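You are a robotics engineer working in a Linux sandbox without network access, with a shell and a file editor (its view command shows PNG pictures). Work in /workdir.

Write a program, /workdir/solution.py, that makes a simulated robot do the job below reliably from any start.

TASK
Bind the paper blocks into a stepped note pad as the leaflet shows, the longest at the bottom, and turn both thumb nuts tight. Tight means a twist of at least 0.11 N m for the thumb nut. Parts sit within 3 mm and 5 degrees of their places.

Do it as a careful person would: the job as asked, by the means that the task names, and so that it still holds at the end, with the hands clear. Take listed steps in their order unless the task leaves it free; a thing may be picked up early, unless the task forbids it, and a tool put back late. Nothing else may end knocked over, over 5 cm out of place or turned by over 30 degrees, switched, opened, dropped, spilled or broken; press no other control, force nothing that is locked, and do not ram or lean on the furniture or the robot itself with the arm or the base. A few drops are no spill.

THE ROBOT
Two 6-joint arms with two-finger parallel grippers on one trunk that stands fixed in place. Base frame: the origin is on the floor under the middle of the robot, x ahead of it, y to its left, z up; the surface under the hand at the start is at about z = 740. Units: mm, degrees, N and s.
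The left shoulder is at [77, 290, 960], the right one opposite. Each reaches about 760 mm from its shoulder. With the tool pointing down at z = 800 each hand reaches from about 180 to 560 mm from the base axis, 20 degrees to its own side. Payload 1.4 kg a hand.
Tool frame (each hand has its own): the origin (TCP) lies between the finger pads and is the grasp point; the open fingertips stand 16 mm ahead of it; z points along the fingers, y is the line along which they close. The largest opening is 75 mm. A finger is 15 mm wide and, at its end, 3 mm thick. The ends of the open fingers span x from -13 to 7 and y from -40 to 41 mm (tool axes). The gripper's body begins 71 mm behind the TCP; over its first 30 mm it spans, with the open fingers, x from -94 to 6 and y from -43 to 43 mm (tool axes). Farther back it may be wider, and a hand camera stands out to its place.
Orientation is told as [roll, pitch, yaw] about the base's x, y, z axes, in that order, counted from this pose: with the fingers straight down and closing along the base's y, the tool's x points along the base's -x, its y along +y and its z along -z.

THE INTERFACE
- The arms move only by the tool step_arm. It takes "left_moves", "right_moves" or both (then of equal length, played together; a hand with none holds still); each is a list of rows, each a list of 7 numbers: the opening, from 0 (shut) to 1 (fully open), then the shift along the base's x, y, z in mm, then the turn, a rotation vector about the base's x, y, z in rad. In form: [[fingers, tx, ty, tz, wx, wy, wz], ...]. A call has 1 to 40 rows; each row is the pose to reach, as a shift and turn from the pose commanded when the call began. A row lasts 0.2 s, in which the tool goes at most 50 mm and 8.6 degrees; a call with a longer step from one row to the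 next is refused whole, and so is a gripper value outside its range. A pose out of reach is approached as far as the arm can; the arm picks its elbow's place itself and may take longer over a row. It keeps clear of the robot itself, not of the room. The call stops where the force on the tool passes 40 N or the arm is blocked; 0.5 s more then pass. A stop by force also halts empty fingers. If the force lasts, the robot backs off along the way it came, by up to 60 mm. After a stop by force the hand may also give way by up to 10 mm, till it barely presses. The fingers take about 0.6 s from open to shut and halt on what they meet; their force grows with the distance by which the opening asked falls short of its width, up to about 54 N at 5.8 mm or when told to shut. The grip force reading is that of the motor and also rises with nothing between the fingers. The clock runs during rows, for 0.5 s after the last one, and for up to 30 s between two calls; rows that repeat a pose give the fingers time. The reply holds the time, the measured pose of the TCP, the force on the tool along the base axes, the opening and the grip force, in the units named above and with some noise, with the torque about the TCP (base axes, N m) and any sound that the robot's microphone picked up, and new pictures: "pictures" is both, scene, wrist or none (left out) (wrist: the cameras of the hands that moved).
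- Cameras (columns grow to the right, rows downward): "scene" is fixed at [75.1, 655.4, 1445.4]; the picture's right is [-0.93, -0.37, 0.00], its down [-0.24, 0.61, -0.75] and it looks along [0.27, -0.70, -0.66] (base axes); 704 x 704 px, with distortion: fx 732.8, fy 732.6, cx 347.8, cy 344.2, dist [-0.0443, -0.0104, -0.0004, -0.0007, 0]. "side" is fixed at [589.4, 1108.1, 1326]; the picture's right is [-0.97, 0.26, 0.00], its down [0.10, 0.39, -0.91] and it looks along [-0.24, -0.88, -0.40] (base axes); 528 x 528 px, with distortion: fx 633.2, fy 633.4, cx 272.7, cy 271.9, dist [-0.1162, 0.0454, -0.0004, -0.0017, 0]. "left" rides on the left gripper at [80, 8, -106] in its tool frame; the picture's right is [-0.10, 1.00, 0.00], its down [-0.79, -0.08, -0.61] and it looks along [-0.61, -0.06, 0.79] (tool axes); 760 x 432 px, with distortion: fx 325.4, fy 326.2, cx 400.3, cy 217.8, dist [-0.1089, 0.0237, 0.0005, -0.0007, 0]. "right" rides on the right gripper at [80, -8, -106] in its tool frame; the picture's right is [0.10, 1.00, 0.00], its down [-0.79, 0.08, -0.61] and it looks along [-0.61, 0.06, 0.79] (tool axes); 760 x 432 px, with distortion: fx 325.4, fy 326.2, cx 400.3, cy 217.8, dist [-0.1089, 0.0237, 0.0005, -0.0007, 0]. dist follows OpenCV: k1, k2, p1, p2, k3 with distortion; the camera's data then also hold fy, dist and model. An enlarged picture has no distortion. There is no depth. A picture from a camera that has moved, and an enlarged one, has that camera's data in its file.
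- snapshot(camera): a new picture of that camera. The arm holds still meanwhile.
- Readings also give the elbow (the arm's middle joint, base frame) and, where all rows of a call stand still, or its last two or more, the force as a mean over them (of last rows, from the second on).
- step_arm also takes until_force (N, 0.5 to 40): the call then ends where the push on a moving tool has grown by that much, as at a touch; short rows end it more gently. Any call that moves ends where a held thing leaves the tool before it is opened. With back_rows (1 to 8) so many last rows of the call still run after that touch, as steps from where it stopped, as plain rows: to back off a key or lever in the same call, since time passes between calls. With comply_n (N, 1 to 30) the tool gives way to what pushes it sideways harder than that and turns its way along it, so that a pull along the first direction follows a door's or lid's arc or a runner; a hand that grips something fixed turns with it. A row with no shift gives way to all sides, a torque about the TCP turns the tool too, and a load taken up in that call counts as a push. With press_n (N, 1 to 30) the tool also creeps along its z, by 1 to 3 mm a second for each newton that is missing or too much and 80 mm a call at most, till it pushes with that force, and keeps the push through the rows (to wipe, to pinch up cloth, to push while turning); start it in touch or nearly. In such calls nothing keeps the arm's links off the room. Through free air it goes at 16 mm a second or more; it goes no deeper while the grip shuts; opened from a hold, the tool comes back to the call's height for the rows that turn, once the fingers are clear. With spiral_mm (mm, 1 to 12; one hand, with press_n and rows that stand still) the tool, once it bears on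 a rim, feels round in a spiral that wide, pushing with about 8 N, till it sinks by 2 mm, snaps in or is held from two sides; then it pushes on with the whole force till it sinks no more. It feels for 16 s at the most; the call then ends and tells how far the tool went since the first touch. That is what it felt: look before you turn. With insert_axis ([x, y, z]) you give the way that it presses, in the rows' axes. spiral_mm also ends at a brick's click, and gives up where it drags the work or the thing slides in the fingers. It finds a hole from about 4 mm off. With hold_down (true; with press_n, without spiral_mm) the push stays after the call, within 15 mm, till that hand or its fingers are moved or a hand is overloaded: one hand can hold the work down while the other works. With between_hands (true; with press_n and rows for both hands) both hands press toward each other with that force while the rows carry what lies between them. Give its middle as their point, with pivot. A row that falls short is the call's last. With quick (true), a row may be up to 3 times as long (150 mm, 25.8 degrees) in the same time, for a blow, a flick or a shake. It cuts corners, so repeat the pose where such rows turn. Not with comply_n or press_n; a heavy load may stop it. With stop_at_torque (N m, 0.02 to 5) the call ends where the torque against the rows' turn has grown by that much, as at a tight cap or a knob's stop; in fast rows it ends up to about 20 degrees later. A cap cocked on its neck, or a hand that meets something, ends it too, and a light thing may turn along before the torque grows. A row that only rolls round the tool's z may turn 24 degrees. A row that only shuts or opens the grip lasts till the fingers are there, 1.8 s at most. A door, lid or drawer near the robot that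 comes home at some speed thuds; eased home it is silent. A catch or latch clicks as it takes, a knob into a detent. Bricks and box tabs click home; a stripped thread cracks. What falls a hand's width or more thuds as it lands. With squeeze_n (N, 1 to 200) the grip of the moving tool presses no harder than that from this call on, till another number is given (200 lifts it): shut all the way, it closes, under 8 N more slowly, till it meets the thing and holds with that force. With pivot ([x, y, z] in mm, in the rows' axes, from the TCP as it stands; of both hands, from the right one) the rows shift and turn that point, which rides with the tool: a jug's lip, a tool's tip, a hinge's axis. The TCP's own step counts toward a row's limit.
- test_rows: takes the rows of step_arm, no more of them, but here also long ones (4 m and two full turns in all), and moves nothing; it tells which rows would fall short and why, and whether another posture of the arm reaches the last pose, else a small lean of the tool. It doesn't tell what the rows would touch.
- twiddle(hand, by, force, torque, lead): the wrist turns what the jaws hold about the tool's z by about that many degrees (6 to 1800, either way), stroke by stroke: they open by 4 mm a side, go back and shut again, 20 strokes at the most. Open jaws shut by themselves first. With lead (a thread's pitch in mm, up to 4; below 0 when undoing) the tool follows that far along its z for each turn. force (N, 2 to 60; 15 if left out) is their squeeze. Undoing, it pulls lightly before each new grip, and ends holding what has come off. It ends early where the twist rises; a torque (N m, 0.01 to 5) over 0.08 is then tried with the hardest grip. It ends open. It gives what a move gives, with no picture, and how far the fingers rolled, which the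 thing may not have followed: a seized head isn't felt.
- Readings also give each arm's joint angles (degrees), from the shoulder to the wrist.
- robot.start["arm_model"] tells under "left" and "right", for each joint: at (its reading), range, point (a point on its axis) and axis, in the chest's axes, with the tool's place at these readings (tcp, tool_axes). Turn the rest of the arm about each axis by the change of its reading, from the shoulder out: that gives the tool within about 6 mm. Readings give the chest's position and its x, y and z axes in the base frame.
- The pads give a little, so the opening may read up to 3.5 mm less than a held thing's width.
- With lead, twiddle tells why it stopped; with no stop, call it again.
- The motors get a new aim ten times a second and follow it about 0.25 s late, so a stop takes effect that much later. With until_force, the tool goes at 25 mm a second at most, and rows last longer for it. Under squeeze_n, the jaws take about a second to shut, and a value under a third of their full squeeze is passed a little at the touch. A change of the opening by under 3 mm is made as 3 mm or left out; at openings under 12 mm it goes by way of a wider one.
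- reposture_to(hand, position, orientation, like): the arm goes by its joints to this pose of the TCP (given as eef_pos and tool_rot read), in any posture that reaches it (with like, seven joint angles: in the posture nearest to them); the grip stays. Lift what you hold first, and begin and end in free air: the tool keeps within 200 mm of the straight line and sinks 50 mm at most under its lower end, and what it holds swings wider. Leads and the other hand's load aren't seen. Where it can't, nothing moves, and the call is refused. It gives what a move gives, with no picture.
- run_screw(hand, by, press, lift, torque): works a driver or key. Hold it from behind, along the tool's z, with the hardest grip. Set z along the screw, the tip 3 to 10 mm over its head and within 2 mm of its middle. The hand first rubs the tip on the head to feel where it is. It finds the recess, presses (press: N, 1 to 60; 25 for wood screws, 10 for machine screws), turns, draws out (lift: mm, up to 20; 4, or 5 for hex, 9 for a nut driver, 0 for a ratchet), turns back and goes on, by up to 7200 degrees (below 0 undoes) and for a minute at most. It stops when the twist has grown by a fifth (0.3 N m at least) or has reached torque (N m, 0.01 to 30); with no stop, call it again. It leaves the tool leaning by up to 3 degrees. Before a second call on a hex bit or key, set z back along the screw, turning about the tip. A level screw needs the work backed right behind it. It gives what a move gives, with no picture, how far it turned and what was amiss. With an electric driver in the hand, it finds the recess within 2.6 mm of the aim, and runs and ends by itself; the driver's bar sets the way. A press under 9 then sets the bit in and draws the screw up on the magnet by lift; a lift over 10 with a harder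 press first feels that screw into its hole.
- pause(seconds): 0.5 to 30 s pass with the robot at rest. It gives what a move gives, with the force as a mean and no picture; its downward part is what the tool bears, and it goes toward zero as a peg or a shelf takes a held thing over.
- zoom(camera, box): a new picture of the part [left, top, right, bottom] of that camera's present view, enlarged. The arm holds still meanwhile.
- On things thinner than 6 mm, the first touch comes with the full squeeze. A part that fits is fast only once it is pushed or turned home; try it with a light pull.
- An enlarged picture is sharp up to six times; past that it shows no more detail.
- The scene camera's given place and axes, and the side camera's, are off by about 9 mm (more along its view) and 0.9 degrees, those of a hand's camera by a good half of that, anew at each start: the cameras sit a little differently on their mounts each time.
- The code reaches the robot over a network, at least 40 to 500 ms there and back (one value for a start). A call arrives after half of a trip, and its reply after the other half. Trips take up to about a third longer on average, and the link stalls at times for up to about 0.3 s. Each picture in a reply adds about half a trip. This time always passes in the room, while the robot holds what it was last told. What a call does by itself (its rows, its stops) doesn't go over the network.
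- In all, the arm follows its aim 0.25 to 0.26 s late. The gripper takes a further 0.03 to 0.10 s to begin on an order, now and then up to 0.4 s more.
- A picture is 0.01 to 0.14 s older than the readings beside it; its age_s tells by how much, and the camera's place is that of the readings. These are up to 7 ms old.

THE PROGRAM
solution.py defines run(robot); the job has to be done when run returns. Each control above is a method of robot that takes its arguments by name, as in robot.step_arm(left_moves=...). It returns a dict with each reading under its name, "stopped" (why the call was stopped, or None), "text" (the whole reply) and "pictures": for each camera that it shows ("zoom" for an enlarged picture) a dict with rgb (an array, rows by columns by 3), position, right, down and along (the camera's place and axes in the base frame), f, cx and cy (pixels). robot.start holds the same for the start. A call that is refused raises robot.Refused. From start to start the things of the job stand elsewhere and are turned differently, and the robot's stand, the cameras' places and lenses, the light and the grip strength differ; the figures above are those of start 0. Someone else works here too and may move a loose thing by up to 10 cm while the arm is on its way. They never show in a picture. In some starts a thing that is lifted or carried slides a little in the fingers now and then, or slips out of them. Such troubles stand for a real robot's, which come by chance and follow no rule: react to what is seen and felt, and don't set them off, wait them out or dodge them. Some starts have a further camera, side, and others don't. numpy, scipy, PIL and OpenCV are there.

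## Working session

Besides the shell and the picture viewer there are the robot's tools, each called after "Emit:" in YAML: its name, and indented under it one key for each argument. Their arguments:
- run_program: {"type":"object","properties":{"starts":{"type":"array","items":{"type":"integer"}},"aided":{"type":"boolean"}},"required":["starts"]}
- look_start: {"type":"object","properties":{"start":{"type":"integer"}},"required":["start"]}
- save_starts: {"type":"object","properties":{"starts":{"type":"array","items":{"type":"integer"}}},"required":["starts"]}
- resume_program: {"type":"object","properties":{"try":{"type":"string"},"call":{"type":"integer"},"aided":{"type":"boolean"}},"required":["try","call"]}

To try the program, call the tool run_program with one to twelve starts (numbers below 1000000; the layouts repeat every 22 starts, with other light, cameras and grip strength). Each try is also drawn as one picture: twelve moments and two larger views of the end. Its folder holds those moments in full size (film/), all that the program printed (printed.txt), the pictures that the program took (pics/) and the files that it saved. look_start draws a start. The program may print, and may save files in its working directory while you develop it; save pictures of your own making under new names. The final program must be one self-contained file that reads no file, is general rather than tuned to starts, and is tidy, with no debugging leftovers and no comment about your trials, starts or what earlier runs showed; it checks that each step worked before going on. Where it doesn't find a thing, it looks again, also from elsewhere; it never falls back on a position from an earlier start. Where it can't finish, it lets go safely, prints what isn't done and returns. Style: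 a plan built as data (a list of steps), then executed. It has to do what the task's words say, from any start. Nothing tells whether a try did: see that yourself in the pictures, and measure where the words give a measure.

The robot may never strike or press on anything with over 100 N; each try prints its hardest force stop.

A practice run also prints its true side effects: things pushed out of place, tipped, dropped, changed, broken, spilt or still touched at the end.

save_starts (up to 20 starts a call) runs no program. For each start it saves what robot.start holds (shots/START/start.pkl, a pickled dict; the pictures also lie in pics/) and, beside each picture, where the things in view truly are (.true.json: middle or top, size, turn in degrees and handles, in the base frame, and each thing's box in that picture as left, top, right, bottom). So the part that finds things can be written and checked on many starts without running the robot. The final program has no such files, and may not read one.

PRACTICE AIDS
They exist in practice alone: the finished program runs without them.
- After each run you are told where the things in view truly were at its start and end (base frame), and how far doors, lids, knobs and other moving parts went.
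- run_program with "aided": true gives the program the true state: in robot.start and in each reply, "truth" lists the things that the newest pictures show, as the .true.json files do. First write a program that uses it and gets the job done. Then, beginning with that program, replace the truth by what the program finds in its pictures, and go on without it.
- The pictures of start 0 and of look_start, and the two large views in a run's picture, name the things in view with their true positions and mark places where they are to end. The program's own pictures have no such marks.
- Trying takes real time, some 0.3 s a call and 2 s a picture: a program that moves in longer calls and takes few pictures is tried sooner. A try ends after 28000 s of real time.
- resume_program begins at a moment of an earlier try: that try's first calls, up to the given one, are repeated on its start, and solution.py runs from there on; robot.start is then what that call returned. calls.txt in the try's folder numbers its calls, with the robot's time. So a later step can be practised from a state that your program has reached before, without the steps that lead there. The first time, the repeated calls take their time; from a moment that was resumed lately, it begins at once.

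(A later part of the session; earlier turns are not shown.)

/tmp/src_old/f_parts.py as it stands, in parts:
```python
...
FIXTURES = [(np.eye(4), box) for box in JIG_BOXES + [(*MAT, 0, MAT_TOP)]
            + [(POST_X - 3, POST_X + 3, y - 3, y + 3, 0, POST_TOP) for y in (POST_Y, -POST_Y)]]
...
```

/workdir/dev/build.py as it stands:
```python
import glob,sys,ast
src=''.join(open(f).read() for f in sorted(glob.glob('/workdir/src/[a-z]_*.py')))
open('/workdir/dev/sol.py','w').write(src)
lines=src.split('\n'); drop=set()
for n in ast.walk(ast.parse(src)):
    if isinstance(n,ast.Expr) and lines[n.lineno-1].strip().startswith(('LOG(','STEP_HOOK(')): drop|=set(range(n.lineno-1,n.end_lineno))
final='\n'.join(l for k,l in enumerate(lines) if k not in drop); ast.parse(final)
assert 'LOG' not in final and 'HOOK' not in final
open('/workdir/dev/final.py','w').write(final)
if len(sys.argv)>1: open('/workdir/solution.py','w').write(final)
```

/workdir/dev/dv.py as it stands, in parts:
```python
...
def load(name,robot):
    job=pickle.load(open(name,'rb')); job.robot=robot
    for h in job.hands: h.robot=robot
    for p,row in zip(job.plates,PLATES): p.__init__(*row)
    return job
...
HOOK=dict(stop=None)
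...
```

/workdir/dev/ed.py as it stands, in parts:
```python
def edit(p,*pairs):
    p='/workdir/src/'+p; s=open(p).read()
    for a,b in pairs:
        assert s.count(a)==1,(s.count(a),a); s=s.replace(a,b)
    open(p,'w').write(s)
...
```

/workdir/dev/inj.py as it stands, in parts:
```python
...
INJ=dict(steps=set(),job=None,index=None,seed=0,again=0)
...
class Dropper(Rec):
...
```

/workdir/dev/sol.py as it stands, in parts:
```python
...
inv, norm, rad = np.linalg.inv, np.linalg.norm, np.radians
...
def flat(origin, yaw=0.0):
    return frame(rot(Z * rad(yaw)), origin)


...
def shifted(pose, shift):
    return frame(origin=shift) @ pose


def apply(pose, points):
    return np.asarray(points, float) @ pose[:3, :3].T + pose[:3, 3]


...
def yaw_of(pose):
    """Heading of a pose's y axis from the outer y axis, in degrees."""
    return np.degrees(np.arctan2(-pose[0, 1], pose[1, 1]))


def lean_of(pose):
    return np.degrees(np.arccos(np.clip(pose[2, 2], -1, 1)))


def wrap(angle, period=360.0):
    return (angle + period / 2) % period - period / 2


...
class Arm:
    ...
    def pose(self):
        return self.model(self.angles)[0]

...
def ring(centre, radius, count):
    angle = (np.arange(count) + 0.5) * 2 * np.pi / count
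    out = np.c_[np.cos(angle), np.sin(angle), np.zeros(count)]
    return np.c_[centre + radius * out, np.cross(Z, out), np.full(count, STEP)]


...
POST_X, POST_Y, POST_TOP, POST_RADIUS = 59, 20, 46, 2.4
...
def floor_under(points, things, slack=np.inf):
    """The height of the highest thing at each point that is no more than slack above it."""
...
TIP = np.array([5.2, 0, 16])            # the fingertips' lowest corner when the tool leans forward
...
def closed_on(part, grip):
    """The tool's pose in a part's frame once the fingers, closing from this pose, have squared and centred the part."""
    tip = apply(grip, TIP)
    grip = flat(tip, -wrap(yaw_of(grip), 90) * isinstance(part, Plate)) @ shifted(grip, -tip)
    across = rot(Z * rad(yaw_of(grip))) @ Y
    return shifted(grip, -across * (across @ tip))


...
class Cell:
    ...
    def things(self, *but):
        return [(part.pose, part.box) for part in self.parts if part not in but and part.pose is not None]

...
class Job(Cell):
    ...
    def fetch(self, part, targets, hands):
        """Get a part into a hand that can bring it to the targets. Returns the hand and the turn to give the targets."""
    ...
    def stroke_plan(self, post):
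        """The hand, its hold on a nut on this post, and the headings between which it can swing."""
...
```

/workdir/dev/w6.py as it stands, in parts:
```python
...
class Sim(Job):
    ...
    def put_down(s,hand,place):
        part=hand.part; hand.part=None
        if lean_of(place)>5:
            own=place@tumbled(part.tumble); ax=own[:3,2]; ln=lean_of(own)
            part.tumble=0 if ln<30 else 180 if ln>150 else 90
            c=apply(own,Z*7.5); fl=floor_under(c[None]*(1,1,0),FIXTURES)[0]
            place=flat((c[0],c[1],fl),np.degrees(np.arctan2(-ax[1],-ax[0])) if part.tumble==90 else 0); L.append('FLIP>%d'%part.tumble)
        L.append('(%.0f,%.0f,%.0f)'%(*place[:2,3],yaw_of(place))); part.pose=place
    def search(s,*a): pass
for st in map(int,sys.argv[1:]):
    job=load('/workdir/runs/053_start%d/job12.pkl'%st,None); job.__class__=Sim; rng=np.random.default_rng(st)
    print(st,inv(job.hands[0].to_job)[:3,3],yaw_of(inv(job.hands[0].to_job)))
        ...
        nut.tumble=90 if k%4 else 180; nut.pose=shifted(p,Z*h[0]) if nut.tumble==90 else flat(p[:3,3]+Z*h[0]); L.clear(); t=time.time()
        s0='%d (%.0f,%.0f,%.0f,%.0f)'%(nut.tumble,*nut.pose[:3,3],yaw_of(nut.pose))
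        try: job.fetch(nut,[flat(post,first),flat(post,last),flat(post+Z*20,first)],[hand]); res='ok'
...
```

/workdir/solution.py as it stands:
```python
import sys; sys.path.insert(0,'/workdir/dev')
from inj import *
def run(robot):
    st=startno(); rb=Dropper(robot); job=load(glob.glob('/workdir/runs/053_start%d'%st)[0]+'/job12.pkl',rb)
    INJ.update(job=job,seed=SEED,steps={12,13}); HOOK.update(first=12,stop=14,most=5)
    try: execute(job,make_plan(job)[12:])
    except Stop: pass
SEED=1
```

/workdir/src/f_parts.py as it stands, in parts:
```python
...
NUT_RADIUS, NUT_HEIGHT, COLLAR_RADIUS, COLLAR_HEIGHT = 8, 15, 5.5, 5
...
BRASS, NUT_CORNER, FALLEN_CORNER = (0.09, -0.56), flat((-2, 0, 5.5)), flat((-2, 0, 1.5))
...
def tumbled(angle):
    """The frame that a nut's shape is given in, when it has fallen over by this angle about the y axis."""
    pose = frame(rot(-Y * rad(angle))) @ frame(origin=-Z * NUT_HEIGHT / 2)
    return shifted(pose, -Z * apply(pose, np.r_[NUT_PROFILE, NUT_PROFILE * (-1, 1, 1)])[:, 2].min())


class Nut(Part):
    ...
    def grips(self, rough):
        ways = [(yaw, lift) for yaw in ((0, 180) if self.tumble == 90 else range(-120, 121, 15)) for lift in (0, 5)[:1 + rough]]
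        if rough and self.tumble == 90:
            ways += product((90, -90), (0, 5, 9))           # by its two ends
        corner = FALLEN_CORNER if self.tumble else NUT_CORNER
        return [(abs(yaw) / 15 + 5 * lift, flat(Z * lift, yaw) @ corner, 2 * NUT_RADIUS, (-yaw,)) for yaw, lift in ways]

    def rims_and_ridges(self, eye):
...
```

```bash
cd /workdir; cat dev/ed.py; python3 - <<'E'
import sys; sys.path.insert(0,'dev')
from ed import *
edit('src/f_parts.py',('''        ways = [(yaw, lift) for yaw in ((0, 180) if self.tumble == 90 else range(-120, 121, 15)) for lift in (0, 5)[:1 + rough]]
        if rough and self.tumble == 90:
            ways += product((90, -90), (0, 5, 9))           # by its two ends
        corner = FALLEN_CORNER if self.tumble else NUT_CORNER
        return [(abs(yaw) / 15 + 5 * lift, flat(Z * lift, yaw) @ corner, 2 * NUT_RADIUS, (-yaw,)) for yaw, lift in ways]
''','''        yaws = [(abs(yaw) / 15, yaw) for yaw in range(-120, 121, 15)]
        if self.tumble == 90:
            yaws = [(abs(wrap(yaw, 90)) + abs(wrap(yaw, 180)) / 9, yaw) for yaw in range(-180, 180, 15 if rough else 180)]
        corner, lifts = (FALLEN_CORNER, (0, 3, 6, 9)) if self.tumble else (NUT_CORNER, (0, 5))
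        return [(cost + 5 * lift, flat(Z * lift, yaw) @ corner, 2 * NUT_RADIUS, (-yaw,))
                for cost, yaw in yaws for lift in (lifts if rough else [0])]
'''))
E
python3 dev/build.py
cat > dev/w7.py <<'E'
from dv import *
L=[]
sol.LOG=lambda *a:None
class Sim(Job):
    def take(s,part,hand,grip,width):
        hand.part,hand.hold,hand.width=part,inv(closed_on(part,grip)),width; L.append('%s t%.0f h%.0f y%.0f z%.0f'%(hand.name[0],180-lean_of(grip),yaw_of(part.pose@grip),yaw_of(grip),apply(grip,TIP)[2])); part.pose=None; return True
    def put_down(s,hand,place):
        part=hand.part; hand.part=None
        if lean_of(place)>5:
            own=place@tumbled(part.tumble); ax=own[:3,2]; ln=lean_of(own)
            part.tumble=0 if ln<30 else 180 if ln>150 else 90
            c=apply(own,Z*7.5); fl=floor_under(c[None]*(1,1,0),FIXTURES)[0]
            place=flat((c[0],c[1],fl),np.degrees(np.arctan2(-ax[1],-ax[0])) if part.tumble==90 else 0); L.append('FLIP>%d'%part.tumble)
        L.append('(%.0f,%.0f,%.0f)'%(*place[:2,3],yaw_of(place))); part.pose=place
    def search(s,*a): pass
for st in map(int,sys.argv[1:]):
    job=load('/workdir/runs/053_start%d/job12.pkl'%st,None); job.__class__=Sim; rng=np.random.default_rng(st)
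    print(st,inv(job.hands[0].to_job)[:3,3],yaw_of(inv(job.hands[0].to_job)))
    nut=job.nuts[0]; post=np.array([POST_X,POST_Y,job.level]); hand,_,ends=job.stroke_plan(post); first,last=np.mean(ends)+12,np.mean(ends)-25
    for k in range(10):
        th=FIXTURES+job.things(nut); base=ring(np.zeros(3),8.3,16)[:,:3]
        while 1:
            p=flat((rng.uniform(-150,90),rng.uniform(-130,130),0),rng.uniform(-180,180))
            h=floor_under(apply(p,base),th)
            if np.ptp(h)>0.2 or h[0]>10: continue
            way=p[:3,1]; hit=False
            for j in range(200):
                q=shifted(p,way*0.5); hh=floor_under(apply(q,base),th)
                if hh.max()>h[0]+1 or q[0,3]>92: hit=True; break
                if hh.min()<h[0]-0.2: break
                p=q
            if hit: break
        nut.tumble=90; nut.pose=shifted(p,Z*h[0]); nut.tried=()
        if k==0: nut.pose=flat((-48.6,42.1,0.9),-48)
        L.clear(); t=time.time()
        s0='%d (%.0f,%.0f,%.0f,%.0f)'%(nut.tumble,*nut.pose[:3,3],yaw_of(nut.pose))
        try: job.fetch(nut,[flat(post,first),flat(post,last),flat(post+Z*20,first)],[hand]); res='ok'
        except Trouble as e: res='FAIL '+str(e)
        hand.part=None; print('  ',s0,res,'%.0fs'%(time.time()-t),' '.join(L),flush=True)
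E
cd dev; (timeout 550 python3 w7.py 177 180 > /tmp/a.txt 2>&1 &  timeout 550 python3 w7.py 183 186 > /tmp/b.txt 2>&1; wait); cat /tmp/a.txt /tmp/b.txt
```

```text
def edit(p,*pairs):
    p='/workdir/src/'+p; s=open(p).read()
    for a,b in pairs:
        assert s.count(a)==1,(s.count(a),a); s=s.replace(a,b)
    open(p,'w').write(s)
def cut(p,start,end,new):
    p='/workdir/src/'+p; s=open(p).read()
    assert s.count(start)==1,(s.count(start),start)
    i=s.index(start); j=s.index(end,i)
    open(p,'w').write(s[:i]+new+s[j:])
177 [485.  10. 740.] -0.0
   90 (-49,42,1,-48) FAIL there is no way to take the thumb nut 0s 
   90 (8,-113,4,-21) ok 3s r t12 h69 y90 z10 (-120,0,-0) l t45 h-0 y-0 z1 FLIP>0 (-120,40,-0) l t30 h-0 y-0 z6
   90 (-126,-60,1,175) ok 3s r t12 h85 y-90 z2 (-120,0,30) l t45 h30 y-0 z1 FLIP>0 (-120,40,-0) l t30 h-0 y-0 z6
   90 (-40,-49,1,11) ok 3s r t12 h-79 y-90 z2 (-120,0,30) l t45 h30 y-0 z1 FLIP>0 (-120,40,-0) l t30 h-0 y-0 z6
   90 (-77,36,1,170) ok 3s l t21 h-100 y90 z6 (-120,0,-30) l t45 h-30 y-0 z1 FLIP>0 (-120,40,-0) l t30 h-0 y-0 z6
   90 (-135,-60,1,-176) ok 3s r t12 h94 y-90 z2 (-120,0,30) l t45 h30 y-0 z1 FLIP>0 (-120,40,-0) l t30 h-0 y-0 z6
   90 (-140,-60,1,123) ok 3s r t12 h123 y-0 z2 (-120,0,-0) l t45 h-0 y-0 z1 FLIP>0 (-120,40,-0) l t30 h-0 y-0 z6
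   90 (-100,-108,4,-140) ok 3s r t12 h-50 y90 z10 (-120,0,-0) l t45 h-0 y-0 z1 FLIP>0 (-120,40,-0) l t30 h-0 y-0 z6
   90 (-79,60,1,-48) FAIL there is no way to take the thumb nut 0s 
   90 (60,78,4,-103) ok 3s l t21 h-13 y90 z6 (-120,0,-30) l t45 h-30 y-0 z1 FLIP>0 (-120,40,-0) l t30 h-0 y-0 z6
180 [535.  55. 740.] -0.0
   90 (-49,42,1,-48) FAIL there is no way to take the thumb nut 0s 
   90 (61,-165,4,-155) ok 4s r t48 h25 y180 z6 (-120,0,-60) l t45 h-60 y-0 z1 FLIP>0 (-120,40,-0) l t36 h-0 y-0 z6
   90 (31,123,4,85) ok 4s l t18 h-5 y-90 z2 (-120,0,-0) l t45 h-0 y-0 z1 FLIP>0 (-120,40,-0) l t36 h-0 y-0 z6
   90 (8,-131,4,-126) ok 5s r t33 h-36 y90 z10 (-120,0,-0) l t45 h-0 y-0 z1 FLIP>0 (-120,40,-0) l t36 h-0 y-0 z6
   90 (-15,-50,1,-34) ok 6s r t27 h56 y90 z10 (-120,0,-0) l t45 h-0 y-0 z1 FLIP>0 (-120,40,-0) l t36 h-0 y-0 z6
   90 (-92,1,1,-102) ok 6s l t30 h-12 y90 z2 (-140,0,-30) l t45 h-30 y-0 z1 FLIP>0 (-120,40,-0) l t36 h-0 y-0 z6
   90 (-124,60,1,-10) ok 6s l t12 h-100 y-90 z2 (-120,0,-0) l t45 h-0 y-0 z1 FLIP>0 (-120,40,-0) l t36 h-0 y-0 z6
   90 (-63,-142,4,145) ok 6s r t12 h55 y-90 z10 (-120,0,30) l t45 h30 y-0 z1 FLIP>0 (-120,40,-0) l t36 h-0 y-0 z6
   90 (25,-50,1,-4) ok 9s r t42 h86 y90 z2 (-120,0,-0) l t45 h-0 y-0 z1 FLIP>0 (-120,40,-0) l t36 h-0 y-0 z6
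   90 (30,-86,4,50) ok 6s l t36 h-40 y-90 z10 (-120,0,-0) l t45 h-0 y-0 z1 FLIP>0 (-120,40,-0) l t36 h-0 y-0 z6
183 [485.  55. 740.] 1.9999999999999996
   90 (-49,42,1,-48) FAIL there is no way to take the thumb nut 1s 
   90 (-100,114,4,-141) ok 3s l t12 h-51 y90 z10 (-140,-20,-30) l t45 h-30 y-0 z1 FLIP>0 (-150,60,-0) l t24 h-0 y-0 z6
   90 (-93,60,1,-19) ok 3s l t21 h71 y90 z2 (-140,-20,-30) l t45 h-30 y-0 z1 FLIP>0 (-150,60,-0) l t24 h-0 y-0 z6
   90 (-100,97,4,-149) ok 4s l t12 h-59 y90 z10 (-140,-20,-30) l t45 h-30 y-0 z1 FLIP>0 (-150,60,-0) l t24 h-0 y-0 z6
   90 (-100,-77,4,-62) ok 4s r t12 h28 y90 z10 (-120,-20,-0) l t45 h-0 y-0 z1 FLIP>0 (-160,-20,-0) l t24 h-0 y-0 z6
   90 (92,45,1,-82) ok 4s l t36 h8 y90 z6 (-120,-20,-60) l t45 h-60 y-0 z1 FLIP>0 (-160,-20,-0) l t24 h-0 y-0 z6
   90 (38,-59,1,142) ok 4s r t27 h52 y-90 z6 (-120,-20,30) l t45 h30 y-0 z1 FLIP>0 (-160,-20,-0) l t24 h-0 y-0 z6
   90 (30,-183,4,153) ok 4s r t12 h63 y-90 z10 (-120,-20,30) l t45 h30 y-0 z1 FLIP>0 (-160,-20,-0) l t24 h-0 y-0 z6
   90 (83,-29,1,-31) FAIL there is no way to take the thumb nut 0s 
   90 (-117,161,4,17) ok 4s l t12 h-73 y-90 z10 (-120,-20,-0) l t45 h-0 y-0 z1 FLIP>0 (-160,-20,-0) l t24 h-0 y-0 z6
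186 [540.  20. 740.] -0.0
   90 (-49,42,1,-48) FAIL there is no way to take the thumb nut 0s 
   90 (-92,60,1,-10) ok 7s l t12 h-100 y-90 z2 (-120,0,-0) l t45 h-0 y-0 z1 FLIP>0 (-160,0,-0) l t36 h-0 y-0 z6
   90 (66,-60,1,173) ok 5s r t39 h-7 y180 z6 (-120,0,-60) l t45 h-60 y-0 z1 FLIP>0 (-160,0,-0) l t36 h-0 y-0 z6
   90 (-117,135,4,29) ok 4s l t12 h-61 y-90 z10 (-120,0,-0) l t45 h-0 y-0 z1 FLIP>0 (-160,0,-0) l t36 h-0 y-0 z6
   90 (-55,-38,1,-66) ok 6s r t36 h24 y90 z10 (-120,0,-0) l t45 h-0 y-0 z1 FLIP>0 (-160,0,-0) l t36 h-0 y-0 z6
   90 (-92,-13,1,-70) ok 5s l t30 h20 y90 z2 (-130,0,-30) l t45 h-30 y-0 z1 FLIP>0 (-140,40,-0) l t36 h-0 y-0 z6
   90 (61,-139,4,-162) ok 5s r t48 h18 y180 z6 (-120,0,-60) l t45 h-60 y-0 z1 FLIP>0 (-160,0,-0) l t36 h-0 y-0 z6
   90 (-92,60,1,44) ok 5s l t12 h-136 y180 z6 (-120,0,30) l t45 h30 y-0 z1 FLIP>0 (-160,0,-0) l t36 h-0 y-0 z6
   90 (7,-103,4,-56) ok 4s r t15 h34 y90 z10 (-120,0,-0) l t45 h-0 y-0 z1 FLIP>0 (-160,0,-0) l t36 h-0 y-0 z6
   90 (30,-190,4,157) ok 4s r t15 h67 y-90 z10 (-120,0,30) l t45 h30 y-0 z1 FLIP>0 (-160,0,-0) l t36 h-0 y-0 z6Traceback (most recent call last):
  File "<stdin>", line 3, in <module>
  File "/workdir/dev/ed.py", line 2, in edit
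    p='/workdir/src/'+p; s=open(p).read()
                           ~~~~^^^
FileNotFoundError: [Errno 2] No such file or directory: '/workdir/src/src/f_parts.py'
```

```bash
cd /workdir; python3 - <<'E'
import sys; sys.path.insert(0,'dev')
from ed import *
edit('f_parts.py',('''        ways = [(yaw, lift) for yaw in ((0, 180) if self.tumble == 90 else range(-120, 121, 15)) for lift in (0, 5)[:1 + rough]]
        if rough and self.tumble == 90:
            ways += product((90, -90), (0, 5, 9))           # by its two ends
        corner = FALLEN_CORNER if self.tumble else NUT_CORNER
        return [(abs(yaw) / 15 + 5 * lift, flat(Z * lift, yaw) @ corner, 2 * NUT_RADIUS, (-yaw,)) for yaw, lift in ways]
''','''        yaws = [(abs(yaw) / 15, yaw) for yaw in range(-120, 121, 15)]
        if self.tumble == 90:
            yaws = [(abs(wrap(yaw, 90)) + abs(wrap(yaw, 180)) / 9, yaw) for yaw in range(-180, 180, 15 if rough else 180)]
        corner, lifts = (FALLEN_CORNER, (0, 3, 6, 9)) if self.tumble else (NUT_CORNER, (0, 5))
        return [(cost + 5 * lift, flat(Z * lift, yaw) @ corner, 2 * NUT_RADIUS, (-yaw,))
                for cost, yaw in yaws for lift in (lifts if rough else [0])]
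'''))
E
python3 dev/build.py
cd dev; (timeout 550 python3 w7.py 177 180 > /tmp/a.txt 2>&1 &  timeout 550 python3 w7.py 183 186 > /tmp/b.txt 2>&1; wait); cat /tmp/a.txt /tmp/b.txt | cut -c1-75
```

```text
177 [485.  10. 740.] -0.0
   90 (-49,42,1,-48) ok 6s l t15 h-48 y-0 z10 (-120,0,-0) l t45 h-0 y-0 z1 
   90 (8,-113,4,-21) ok 6s r t12 h-21 y-0 z10 (-120,0,-0) l t45 h-0 y-0 z1 
   90 (-126,-60,1,175) ok 5s r t12 h85 y-90 z2 (-120,0,30) l t45 h30 y-0 z1
   90 (-40,-49,1,11) ok 5s r t12 h-79 y-90 z2 (-120,0,30) l t45 h30 y-0 z1 
   90 (-77,36,1,170) ok 5s l t12 h-10 y-180 z8 (-120,0,30) l t45 h30 y-0 z1
   90 (-135,-60,1,-176) ok 5s r t12 h94 y-90 z2 (-120,0,30) l t45 h30 y-0 z
   90 (-140,-60,1,123) ok 5s r t12 h-57 y-180 z2 (-120,0,-30) l t45 h-30 y-
   90 (-100,-108,4,-140) ok 5s r t12 h40 y-180 z10 (-120,0,-30) l t45 h-30 
   90 (-79,60,1,-48) ok 5s l t12 h-78 y-30 z2 (-120,0,-0) l t45 h-0 y-0 z1 
   90 (60,78,4,-103) ok 5s l t33 h-13 y90 z4 (-120,0,-30) l t45 h-30 y-0 z1
180 [535.  55. 740.] -0.0
   90 (-49,42,1,-48) ok 6s l t15 h-48 y-0 z10 (-120,0,-0) l t45 h-0 y-0 z1 
   90 (61,-165,4,-155) ok 6s r t33 h25 y-180 z8 (-120,0,-60) l t45 h-60 y-0
   90 (31,123,4,85) ok 6s l t18 h-5 y-90 z2 (-120,0,-0) l t45 h-0 y-0 z1 FL
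   90 (8,-131,4,-126) ok 7s r t21 h54 y-180 z10 (-130,0,-30) l t45 h-30 y-0
   90 (-15,-50,1,-34) ok 8s l t33 h-94 y-60 z2 (-120,0,-0) l t45 h-0 y-0 z1
   90 (-92,1,1,-102) ok 6s l t15 h-12 y90 z4 (-140,0,-30) l t45 h-30 y-0 z1
   90 (-124,60,1,-10) ok 6s l t12 h-100 y-90 z2 (-120,0,-0) l t45 h-0 y-0 z
   90 (-63,-142,4,145) ok 6s r t12 h-5 y-150 z2 (-120,0,-60) l t45 h-60 y-0
   90 (25,-50,1,-4) ok 9s l t33 h11 y15 z8 (-120,0,-0) l t45 h-0 y-0 z1 FLI
   90 (30,-86,4,50) ok 7s r t30 h50 y-0 z10 (-120,0,-0) l t45 h-0 y-0 z1 FL
183 [485.  55. 740.] 1.9999999999999996
   90 (-49,42,1,-48) ok 4s l t15 h-48 y-0 z10 (-120,-20,-0) l t45 h-0 y-0 z
   90 (-100,114,4,-141) ok 4s l t12 h39 y-180 z10 (-120,-20,30) l t45 h30 y
   90 (-93,60,1,-19) ok 4s l t21 h71 y90 z2 (-140,-20,-30) l t45 h-30 y-0 z
   90 (-100,97,4,-149) ok 5s l t12 h31 y-180 z10 (-120,-20,30) l t45 h30 y-
   90 (-100,-77,4,-62) ok 4s r t12 h118 y-180 z10 (-140,-20,-30) l t45 h-30
   90 (92,45,1,-82) ok 3s l t33 h8 y90 z8 (-140,-20,-30) l t45 h-30 y-0 z1 
   90 (38,-59,1,142) ok 4s r t27 h52 y-90 z4 (-120,-20,30) l t45 h30 y-0 z1
   90 (30,-183,4,153) ok 4s r t12 h-12 y-165 z2 (-120,-20,-60) l t45 h-60 y
   90 (83,-29,1,-31) FAIL there is no way to take the thumb nut 1s 
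   90 (-117,161,4,17) ok 3s l t12 h2 y-15 z2 (-120,-20,-0) l t45 h-0 y-0 z1
186 [540.  20. 740.] -0.0
   90 (-49,42,1,-48) ok 7s l t15 h-48 y-0 z10 (-120,0,-0) l t45 h-0 y-0 z1 
   90 (-92,60,1,-10) ok 7s l t12 h-100 y-90 z2 (-120,0,-0) l t45 h-0 y-0 z1
   90 (66,-60,1,173) ok 9s r t36 h-7 y-180 z8 (-120,0,-60) l t45 h-60 y-0 z
   90 (-117,135,4,29) ok 8s l t6 h14 y-15 z2 (-120,0,-0) l t45 h-0 y-0 z1 F
   90 (-55,-38,1,-66) ok 8s r t12 h-81 y-15 z8 (-120,0,-0) l t45 h-0 y-0 z1
   90 (-92,-13,1,-70) ok 8s l t15 h20 y90 z4 (-130,0,-30) l t45 h-30 y-0 z1
   90 (61,-139,4,-162) ok 7s r t33 h18 y-180 z8 (-120,0,-60) l t45 h-60 y-0
   90 (-92,60,1,44) ok 8s l t12 h-136 y-180 z4 (-120,0,30) l t45 h30 y-0 z1
   90 (7,-103,4,-56) ok 7s r t15 h34 y90 z10 (-120,0,-0) l t45 h-0 y-0 z1 F
   90 (30,-190,4,157) ok 8s r t15 h-8 y-165 z2 (-120,0,-60) l t45 h-60 y-0 
```

Emit:
resume_program:
  try: "053_start177"
  call: 380

```text
start 177: the program ran to its end; ended at 1524 s after 468 calls; force stops 0; side effects: none; picture: runs/059_start177/film.png
truly, at the start (base frame, mm): purple paper block middle [522.0, 113.0, 755.0], turned -89.0 degrees; blue paper block middle [526.0, -175.0, 755.0], turned -91.0 degrees; teal paper block middle [530.0, -95.0, 755.0], turned -89.0 degrees; green paper block middle [534.0, 196.0, 755.0], turned -91.0 degrees; yellow paper block middle [538.0, -259.0, 755.0], turned -89.0 degrees; orange paper block middle [385.0, 115.0, 755.0], turned -91.0 degrees; red paper block middle [389.0, -176.0, 755.0], turned -89.0 degrees; pink paper block middle [551.0, 287.0, 755.0], turned -91.0 degrees; front cover middle [397.0, 196.0, 755.0], turned -89.0 degrees; binding bar middle [361.0, -16.0, 742.0], turned -143.0 degrees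; thumb nut middle [315.0, 48.0, 747.0], turned -88.0 degrees; thumb nut middle [301.0, -56.0, 747.0], turned -61.0 degrees; back board middle [493.0, 10.0, 763.0], turned -90.0 degrees; green tape roll middle [455.0, 400.0, 747.0], turned -90.0 degrees; leaflet middle [691.0, 10.0, 873.0], turned -90.0 degrees; blue tape roll middle [390.0, 475.0, 747.0], turned -90.0 degrees
truly, at the end (base frame, mm): purple paper block middle [496.0, 10.0, 749.0], turned -91.0 degrees; blue paper block middle [499.0, 10.0, 752.0], turned -91.0 degrees; teal paper block middle [503.0, 10.0, 755.0], turned -91.0 degrees; green paper block middle [508.0, 11.0, 758.0], turned -91.0 degrees; yellow paper block middle [511.0, 11.0, 761.0], turned -91.0 degrees; orange paper block middle [516.0, 10.0, 764.0], turned -91.0 degrees; red paper block middle [519.0, 10.0, 767.0], turned -91.0 degrees; pink paper block middle [523.0, 10.0, 770.0], turned -91.0 degrees; front cover middle [527.0, 10.0, 773.0], turned -91.0 degrees; binding bar middle [551.0, 9.0, 776.0], turned 89.0 degrees; thumb nut middle [552.0, 29.0, 786.0], turned -42.0 degrees; thumb nut middle [551.0, -11.0, 786.0], turned -116.0 degrees; back board middle [493.0, 10.0, 763.0], turned -91.0 degrees; leaflet middle [691.0, 10.0, 873.0], turned -90.0 degrees; red tape roll middle [552.0, 400.0, 747.0], turned -90.0 degrees; green tape roll middle [455.0, 400.0, 747.0], turned -90.0 degrees
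could not screw the left thumb nut down: the thumb nut slipped out of the left hand
could not screw the right thumb nut down: the thumb nut slipped out of the right hand
```

```bash
cd /workdir; grep -v -E "creep|sides|stroke" runs/059*/log.txt | cut -c1-200
```

```text
== 12 screw the left thumb nut down  call 0 t 0  
identify #1 thumb  True share 0.78 col 0.68 marks 0.51 [-178.3   37.9    0.8] 0.05 0.01 0
  down #2 thumb  0.83 [-0.1  0.7 -0.2] 0.54
grip  thumb  left 14.80 30.00 [-1.9  0.5  5.5]
DROP   4 9
!!   could not screw the left thumb nut down: the thumb nut slipped out of the left hand
nut #3 thumb  0.46 0.00 0.23 [ 0.3 -1.9  7.1]
   way up   90/-75:0.16 90/-90:0.16 90/-15:0.15 0/-0:0.13
identify #4 thumb  False share 0.48 col 0.55 marks 0.15 [-36.  -21.5  21.5] -72.30 0.02 90
   way up   90/-105:0.23 90/-15:0.21 0/-0:0.18 90/75:0.18
identify #5 thumb  False share 0.45 col 0.29 marks 0.04 [-29.4 -19.6  22.9] -97.56 0.02 90
   way up   0/-0:0.26 90/75:0.20 90/135:0.18 90/90:0.18
identify #6 thumb  False share 0.49 col 0.25 marks 0.34 [ 52.7 -29.7  39. ] 0.03 0.03 0
   way up   0/-0:0.57 180/-0:0.35 90/-90:0.34 90/-105:0.33
identify #7 thumb  False share 0.75 col 0.92 marks 0.38 [-192.   -65.7   -0. ] -0.01 0.00 0
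   way up   90/165:0.57 90/-15:0.37 90/150:0.34 90/-30:0.34
identify #8 thumb  True share 0.75 col 0.91 marks 0.48 [-98.   26.8   0.8] 162.27 0.01 90
right  thumb  left 90 [-120.     0.     0.8] 60.00
   way up   90/165:0.52 90/-15:0.35 90/180:0.28 90/150:0.27
identify #9 thumb  True share 0.79 col 0.62 marks 0.45 [-98.6  26.6   0.9] 162.40 0.02 90
  down #10 thumb  0.83 [ 0.2 -0.8 -0.4] 0.34
grip  thumb  left 14.80 45.00 [2.  0.  1.5]
inspect #11 thumb  0.75 0.73 slip [ 1.6 -0.1 -0.2  0.  -0.3  0.3] at [-123.5   -6.8   28.   -77.2  -43.7  -99.6]
   way up   0/-0:0.68 90/180:0.34 180/-0:0.33 90/105:0.25
identify #12 thumb  False share 0.78 col 0.99 marks 0.66 [-192.1  -65.5    0. ] 0.01 0.00 0
   way up   180/-0:0.55 0/-0:0.51 90/105:0.29 90/-105:0.27
identify #13 thumb  True share 0.77 col 0.77 marks 0.49 [-117.6    2.2    0.9] 1.58 0.03 180
right  thumb  left 180 [-120.    40.     0.8] 30.00
   way up   180/-0:0.60 0/-0:0.31 90/-0:0.26 90/15:0.20
identify #14 thumb  True share 0.79 col 0.62 marks 0.55 [-118.5    1.8    1. ] -0.19 0.03 180
  down #15 thumb  0.76 [ 1.3  1.6 -1.2] 0.46
grip  thumb  left 14.80 45.00 [-2.   0.   1.5]
inspect #16 thumb  0.77 0.77 slip [ 2.   0.1  0.4  0.1  0.3 -0.7] at [-126.4   36.8   23.9  -19.7   73.6   24.6]
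   way up   0/-0:0.51 90/180:0.33 180/-0:0.26 90/15:0.25
identify #17 thumb  False share 0.74 col 0.99 marks 0.51 [-192.  -66.   -0.] 0.00 0.01 0
   way up   90/30:0.45 0/-0:0.28 90/-150:0.24 90/15:0.23
identify #18 thumb  True share 0.71 col 0.94 marks 0.38 [-117.5   41.3    1. ] 29.36 0.00 90
right  thumb  left 90 [-120.     0.     0.8] 60.00
   way up   90/30:0.52 90/-150:0.31 90/45:0.31 90/15:0.30
identify #19 thumb  True share 0.72 col 0.51 marks 0.46 [-117.8   41.1    0.8] 29.77 0.07 90
  down #20 thumb  0.83 [0.4 3.2 0. ] 0.38
  down #21 thumb  0.78 [ 1.1 -0.1 -0.2] 0.44
grip  thumb  left 14.80 45.00 [-2.   0.   1.5]
inspect #22 thumb  0.76 0.63 slip [-0.3  0.1 -0.7  0.1  0.9  0.2] at [-126.7   -8.7   26.9  -38.7   68.7   50.8]
   way up   0/-0:0.72 180/-0:0.35 90/180:0.33 90/30:0.26
identify #23 thumb  False share 0.80 col 0.99 marks 0.69 [-192.   -65.5    0. ] 0.01 0.00 0
   way up   0/-0:0.46 180/-0:0.25 90/-105:0.23 90/-90:0.22
identify #24 thumb  True share 0.77 col 0.83 marks 0.45 [-120.4    3.     0.8] -0.01 0.01 0
   way up   0/-0:0.55 90/-0:0.27 90/15:0.26 90/180:0.25
identify #25 thumb  True share 0.80 col 0.86 marks 0.45 [-120.9    2.9    0.8] -0.01 0.04 0
  down #26 thumb  0.79 [-0.4  2.3 -1.8] 0.75
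  down #27 thumb  0.79 [ 0.7 -0.2 -0.3] 0.74
grip  thumb  left 14.80 36.00 [-2.   0.   5.5]
inspect #28 thumb  0.62 0.83 slip [ 2.6 -0.1  0.6  0.  -0.2 -0. ] at [ 61.   18.3  59.8   0.2  -0.1 -17.4]
inspect #29 thumb  0.74 0.82 slip [ 0.2  0.  -0.  -0.1  0.2  0. ] at [ 59.3  18.5  52.9  -0.6  -0.4 -17.5]
inspect #30 thumb  0.74 0.80 slip [ 0.4  0.1  0.   0.3 -1.1 -0. ] at [ 58.8  19.5  44.    0.1  -0.1 -17.5]
nut #31 thumb  0.78 0.76 0.55 [0.2 0.8 5.5]
nut #32 thumb  0.78 0.75 0.53 [-0.4 -0.2  5.4]
nut #33 thumb  0.82 0.45 0.62 [-0.4 -0.3  5.4]
nut #34 thumb  0.79 0.62 0.52 [-0.   0.2  3.4]
nut #35 thumb  0.82 0.45 0.51 [0.3 0.1 2.4]
nut #36 thumb  0.83 0.66 0.50 [-0.2  0.1  1.1]
nut #37 thumb  0.81 0.68 0.41 [-0.   0.   0.2]
== 13 screw the right thumb nut down  call 245 t 630  
   way up   0/-0:0.56 90/-45:0.36 90/-30:0.36 90/150:0.33
identify #38 thumb  True share 0.79 col 0.77 marks 0.42 [-191.3  -66.1   -0. ] 0.01 0.03 0
  down #39 thumb  0.84 [-0.4 -0.4 -0.2] 0.68
grip  thumb  right 14.80 30.00 [-1.4  1.4  5.5]
DROP   5 20
!!   could not screw the right thumb nut down: the thumb nut slipped out of the right hand
nut #40 thumb  0.37 0.00 0.11 [0.7 0.9 6.5]
   way up   90/-75:0.22 90/105:0.21 90/-90:0.21 0/-0:0.20
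identify #41 thumb  False share 0.47 col 0.62 marks 0.12 [50.6 19.1 39. ] -78.67 0.03 90
   way up   90/90:0.29 90/-105:0.29 90/-15:0.26 90/-0:0.26
identify #42 thumb  False share 0.43 col 0.28 marks 0.17 [-30.  -22.   23.1] 90.73 0.04 90
   way up   0/-0:0.50 90/45:0.37 90/30:0.33 180/-0:0.31
identify #43 thumb  False share 0.78 col 0.87 marks 0.29 [59.2 20.2 39.1] -0.02 0.02 0
   way up   0/-0:0.50 90/-135:0.29 90/135:0.27 90/-150:0.27
identify #44 thumb  False share 0.76 col 0.87 marks 0.28 [59.3 20.2 39.1] -0.01 0.03 0
   way up   0/-0:0.49 90/-30:0.32 180/-0:0.31 90/-45:0.30
identify #45 thumb  False share 0.73 col 0.83 marks 0.26 [59.3 19.3 39. ] -0.02 0.01 0
   way up   0/-0:0.39 90/60:0.25 90/150:0.23 90/165:0.22
identify #46 thumb  False share 0.73 col 0.83 marks 0.28 [59.3 19.4 39.1] 0.00 0.01 0
   way up   180/-0:0.58 0/-0:0.33 90/-165:0.32 90/180:0.31
identify #47 thumb  True share 0.83 col 0.64 marks 0.50 [-191.7  -57.1   -0. ] 3.53 0.03 180
right  thumb  right 180 [-120.     0.     0.8] -60.00
   way up   180/-0:0.61 0/-0:0.37 90/150:0.30 90/-45:0.29
identify #48 thumb  True share 0.75 col 0.40 marks 0.51 [-191.1  -57.     0. ] 3.39 0.04 180
  down #49 thumb  0.75 [-0.1  0.3 -1. ] 0.39
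grip  thumb  right 14.80 45.00 [-1.4 -1.4  1.5]
inspect #50 thumb  0.76 0.80 slip [-0.1 -0.5  1.   0.4 -0.3 -0. ] at [-124.7    6.3   28.6   10.8   83.7  -87.9]
   way up   90/-60:0.54 90/-75:0.30 90/120:0.30 0/-0:0.29
identify #51 thumb  True share 0.74 col 0.92 marks 0.47 [-116.5   -0.2    0.9] -58.63 0.02 90
right  thumb  left 90 [-120.    40.     0.8] 30.00
   way up   90/-60:0.41 90/-45:0.29 90/120:0.25 90/-75:0.23
identify #52 thumb  True share 0.67 col 0.64 marks 0.36 [-116.4   -0.4    0.9] -58.70 0.05 90
  down #53 thumb  0.81 [-0.1 -1.6 -0.4] 0.41
grip  thumb  left 15.20 45.00 [-2.   0.   1.5]
inspect #54 thumb  0.77 0.67 slip [-1.5  0.3  0.  -0.3  2.5  0.1] at [-126.8   36.    27.   -20.2   75.6   25.4]
   way up   0/-0:0.44 90/-105:0.24 180/-0:0.22 90/105:0.22
identify #55 thumb  True share 0.71 col 0.79 marks 0.40 [-116.9   41.1    0.9] -0.02 0.01 0
   way up   0/-0:0.54 180/-0:0.25 90/45:0.23 90/60:0.22
identify #56 thumb  True share 0.73 col 0.81 marks 0.48 [-166.3  -29.5    0.9] -0.01 0.01 0
   way up   0/-0:0.49 90/-0:0.30 90/15:0.28 180/-0:0.27
identify #57 thumb  True share 0.79 col 0.96 marks 0.36 [-166.8  -29.3    0.9] 0.01 0.03 0
  down #58 thumb  0.78 [-1.5 -1.4 -0.5] 0.86
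grip  thumb  right 14.80 30.00 [-2.   0.   5.5]
inspect #59 thumb  0.71 0.80 slip [ 1.7 -0.3 -0.6  0.2  0.1 -0. ] at [ 60.1 -19.5  60.   -0.    0.1  42.9]
inspect #60 thumb  0.68 0.78 slip [-0.1  0.1  0.  -0.   0.   0. ] at [ 59.3 -19.2  54.3   0.3  -0.8  42.8]
inspect #61 thumb  0.69 0.81 slip [-0.  -0.1 -0.  -0.3 -0.9  0. ] at [ 58.5 -20.2  44.   -0.    0.1  42.7]
nut #62 thumb  0.84 0.83 0.60 [-0.1  0.1  4.8]
nut #63 thumb  0.82 0.76 0.58 [-0.1 -0.   5. ]
nut #64 thumb  0.81 0.36 0.55 [-0.2  0.   5. ]
nut #65 thumb  0.84 0.43 0.58 [-0.6 -0.8  3.6]
nut #66 thumb  0.84 0.27 0.57 [-0.3 -1.1  2.3]
nut #67 thumb  0.81 0.35 0.57 [-0.3 -0.4  1. ]
nut #68 thumb  0.82 0.37 0.57 [-0.5 -0.8  0.4]
== 14 tighten the right thumb nut  call 468 t 1290  
```

```bash
cd /workdir; cat dev/wrap.py; cat > dev/ni.py <<'E'
import sys; sys.path.insert(0,'/workdir/dev')
from inj import *
def run(robot):
    INJ.update(seed=3,steps={12,13}); HOOK.update(most=6)
    try: sol.run(Dropper(robot))
    except Stop: pass
E
cp dev/ni.py solution.py; cat dev/summ.py
```

```text
import sys; sys.path.insert(0,'/workdir/dev')
from dv import *
def run(robot):
    HOOK.update(stop=None,most=8)
    try: sol.run(Rec(robot))
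    except Stop: pass
import sys,glob,re,collections
for d in sorted(sum([glob.glob('/workdir/runs/%s*'%a) for a in sys.argv[1:]],[]),key=lambda d:int(d.split('start')[-1].split('_')[0])):
    try: L=open(d+'/log.txt').read().split('\n')
    except OSError: continue
    steps=[]; 
    for l in L:
        if l.startswith('=='): steps.append([l.split()[1],collections.Counter()])
        elif l.split() and steps: steps[-1][1][l.split()[0]]+=1
    out=[]
    for n,c in steps:
        n=int(n); x=[]
        if n==1: x.append('id%d'%c['identify'])
        if n>1:
            for k,nom in (('identify',1),('down',2),('inspect',3),('seated',1),('aside',0),('look',0),('!!',0),('nut',10),('stroke',26 if n<14 else 12)):
                if c[k]>nom and not (k=='!!' and n==16): x.append('%s%d'%(k[:3],c[k]))
        if x: out.append('%d:%s'%(n,','.join(x)))
    st=int(d.split('start')[-1].split('_')[0]); print(d.split('/')[-1],'L%d'%(st%22),' '.join(out))
```

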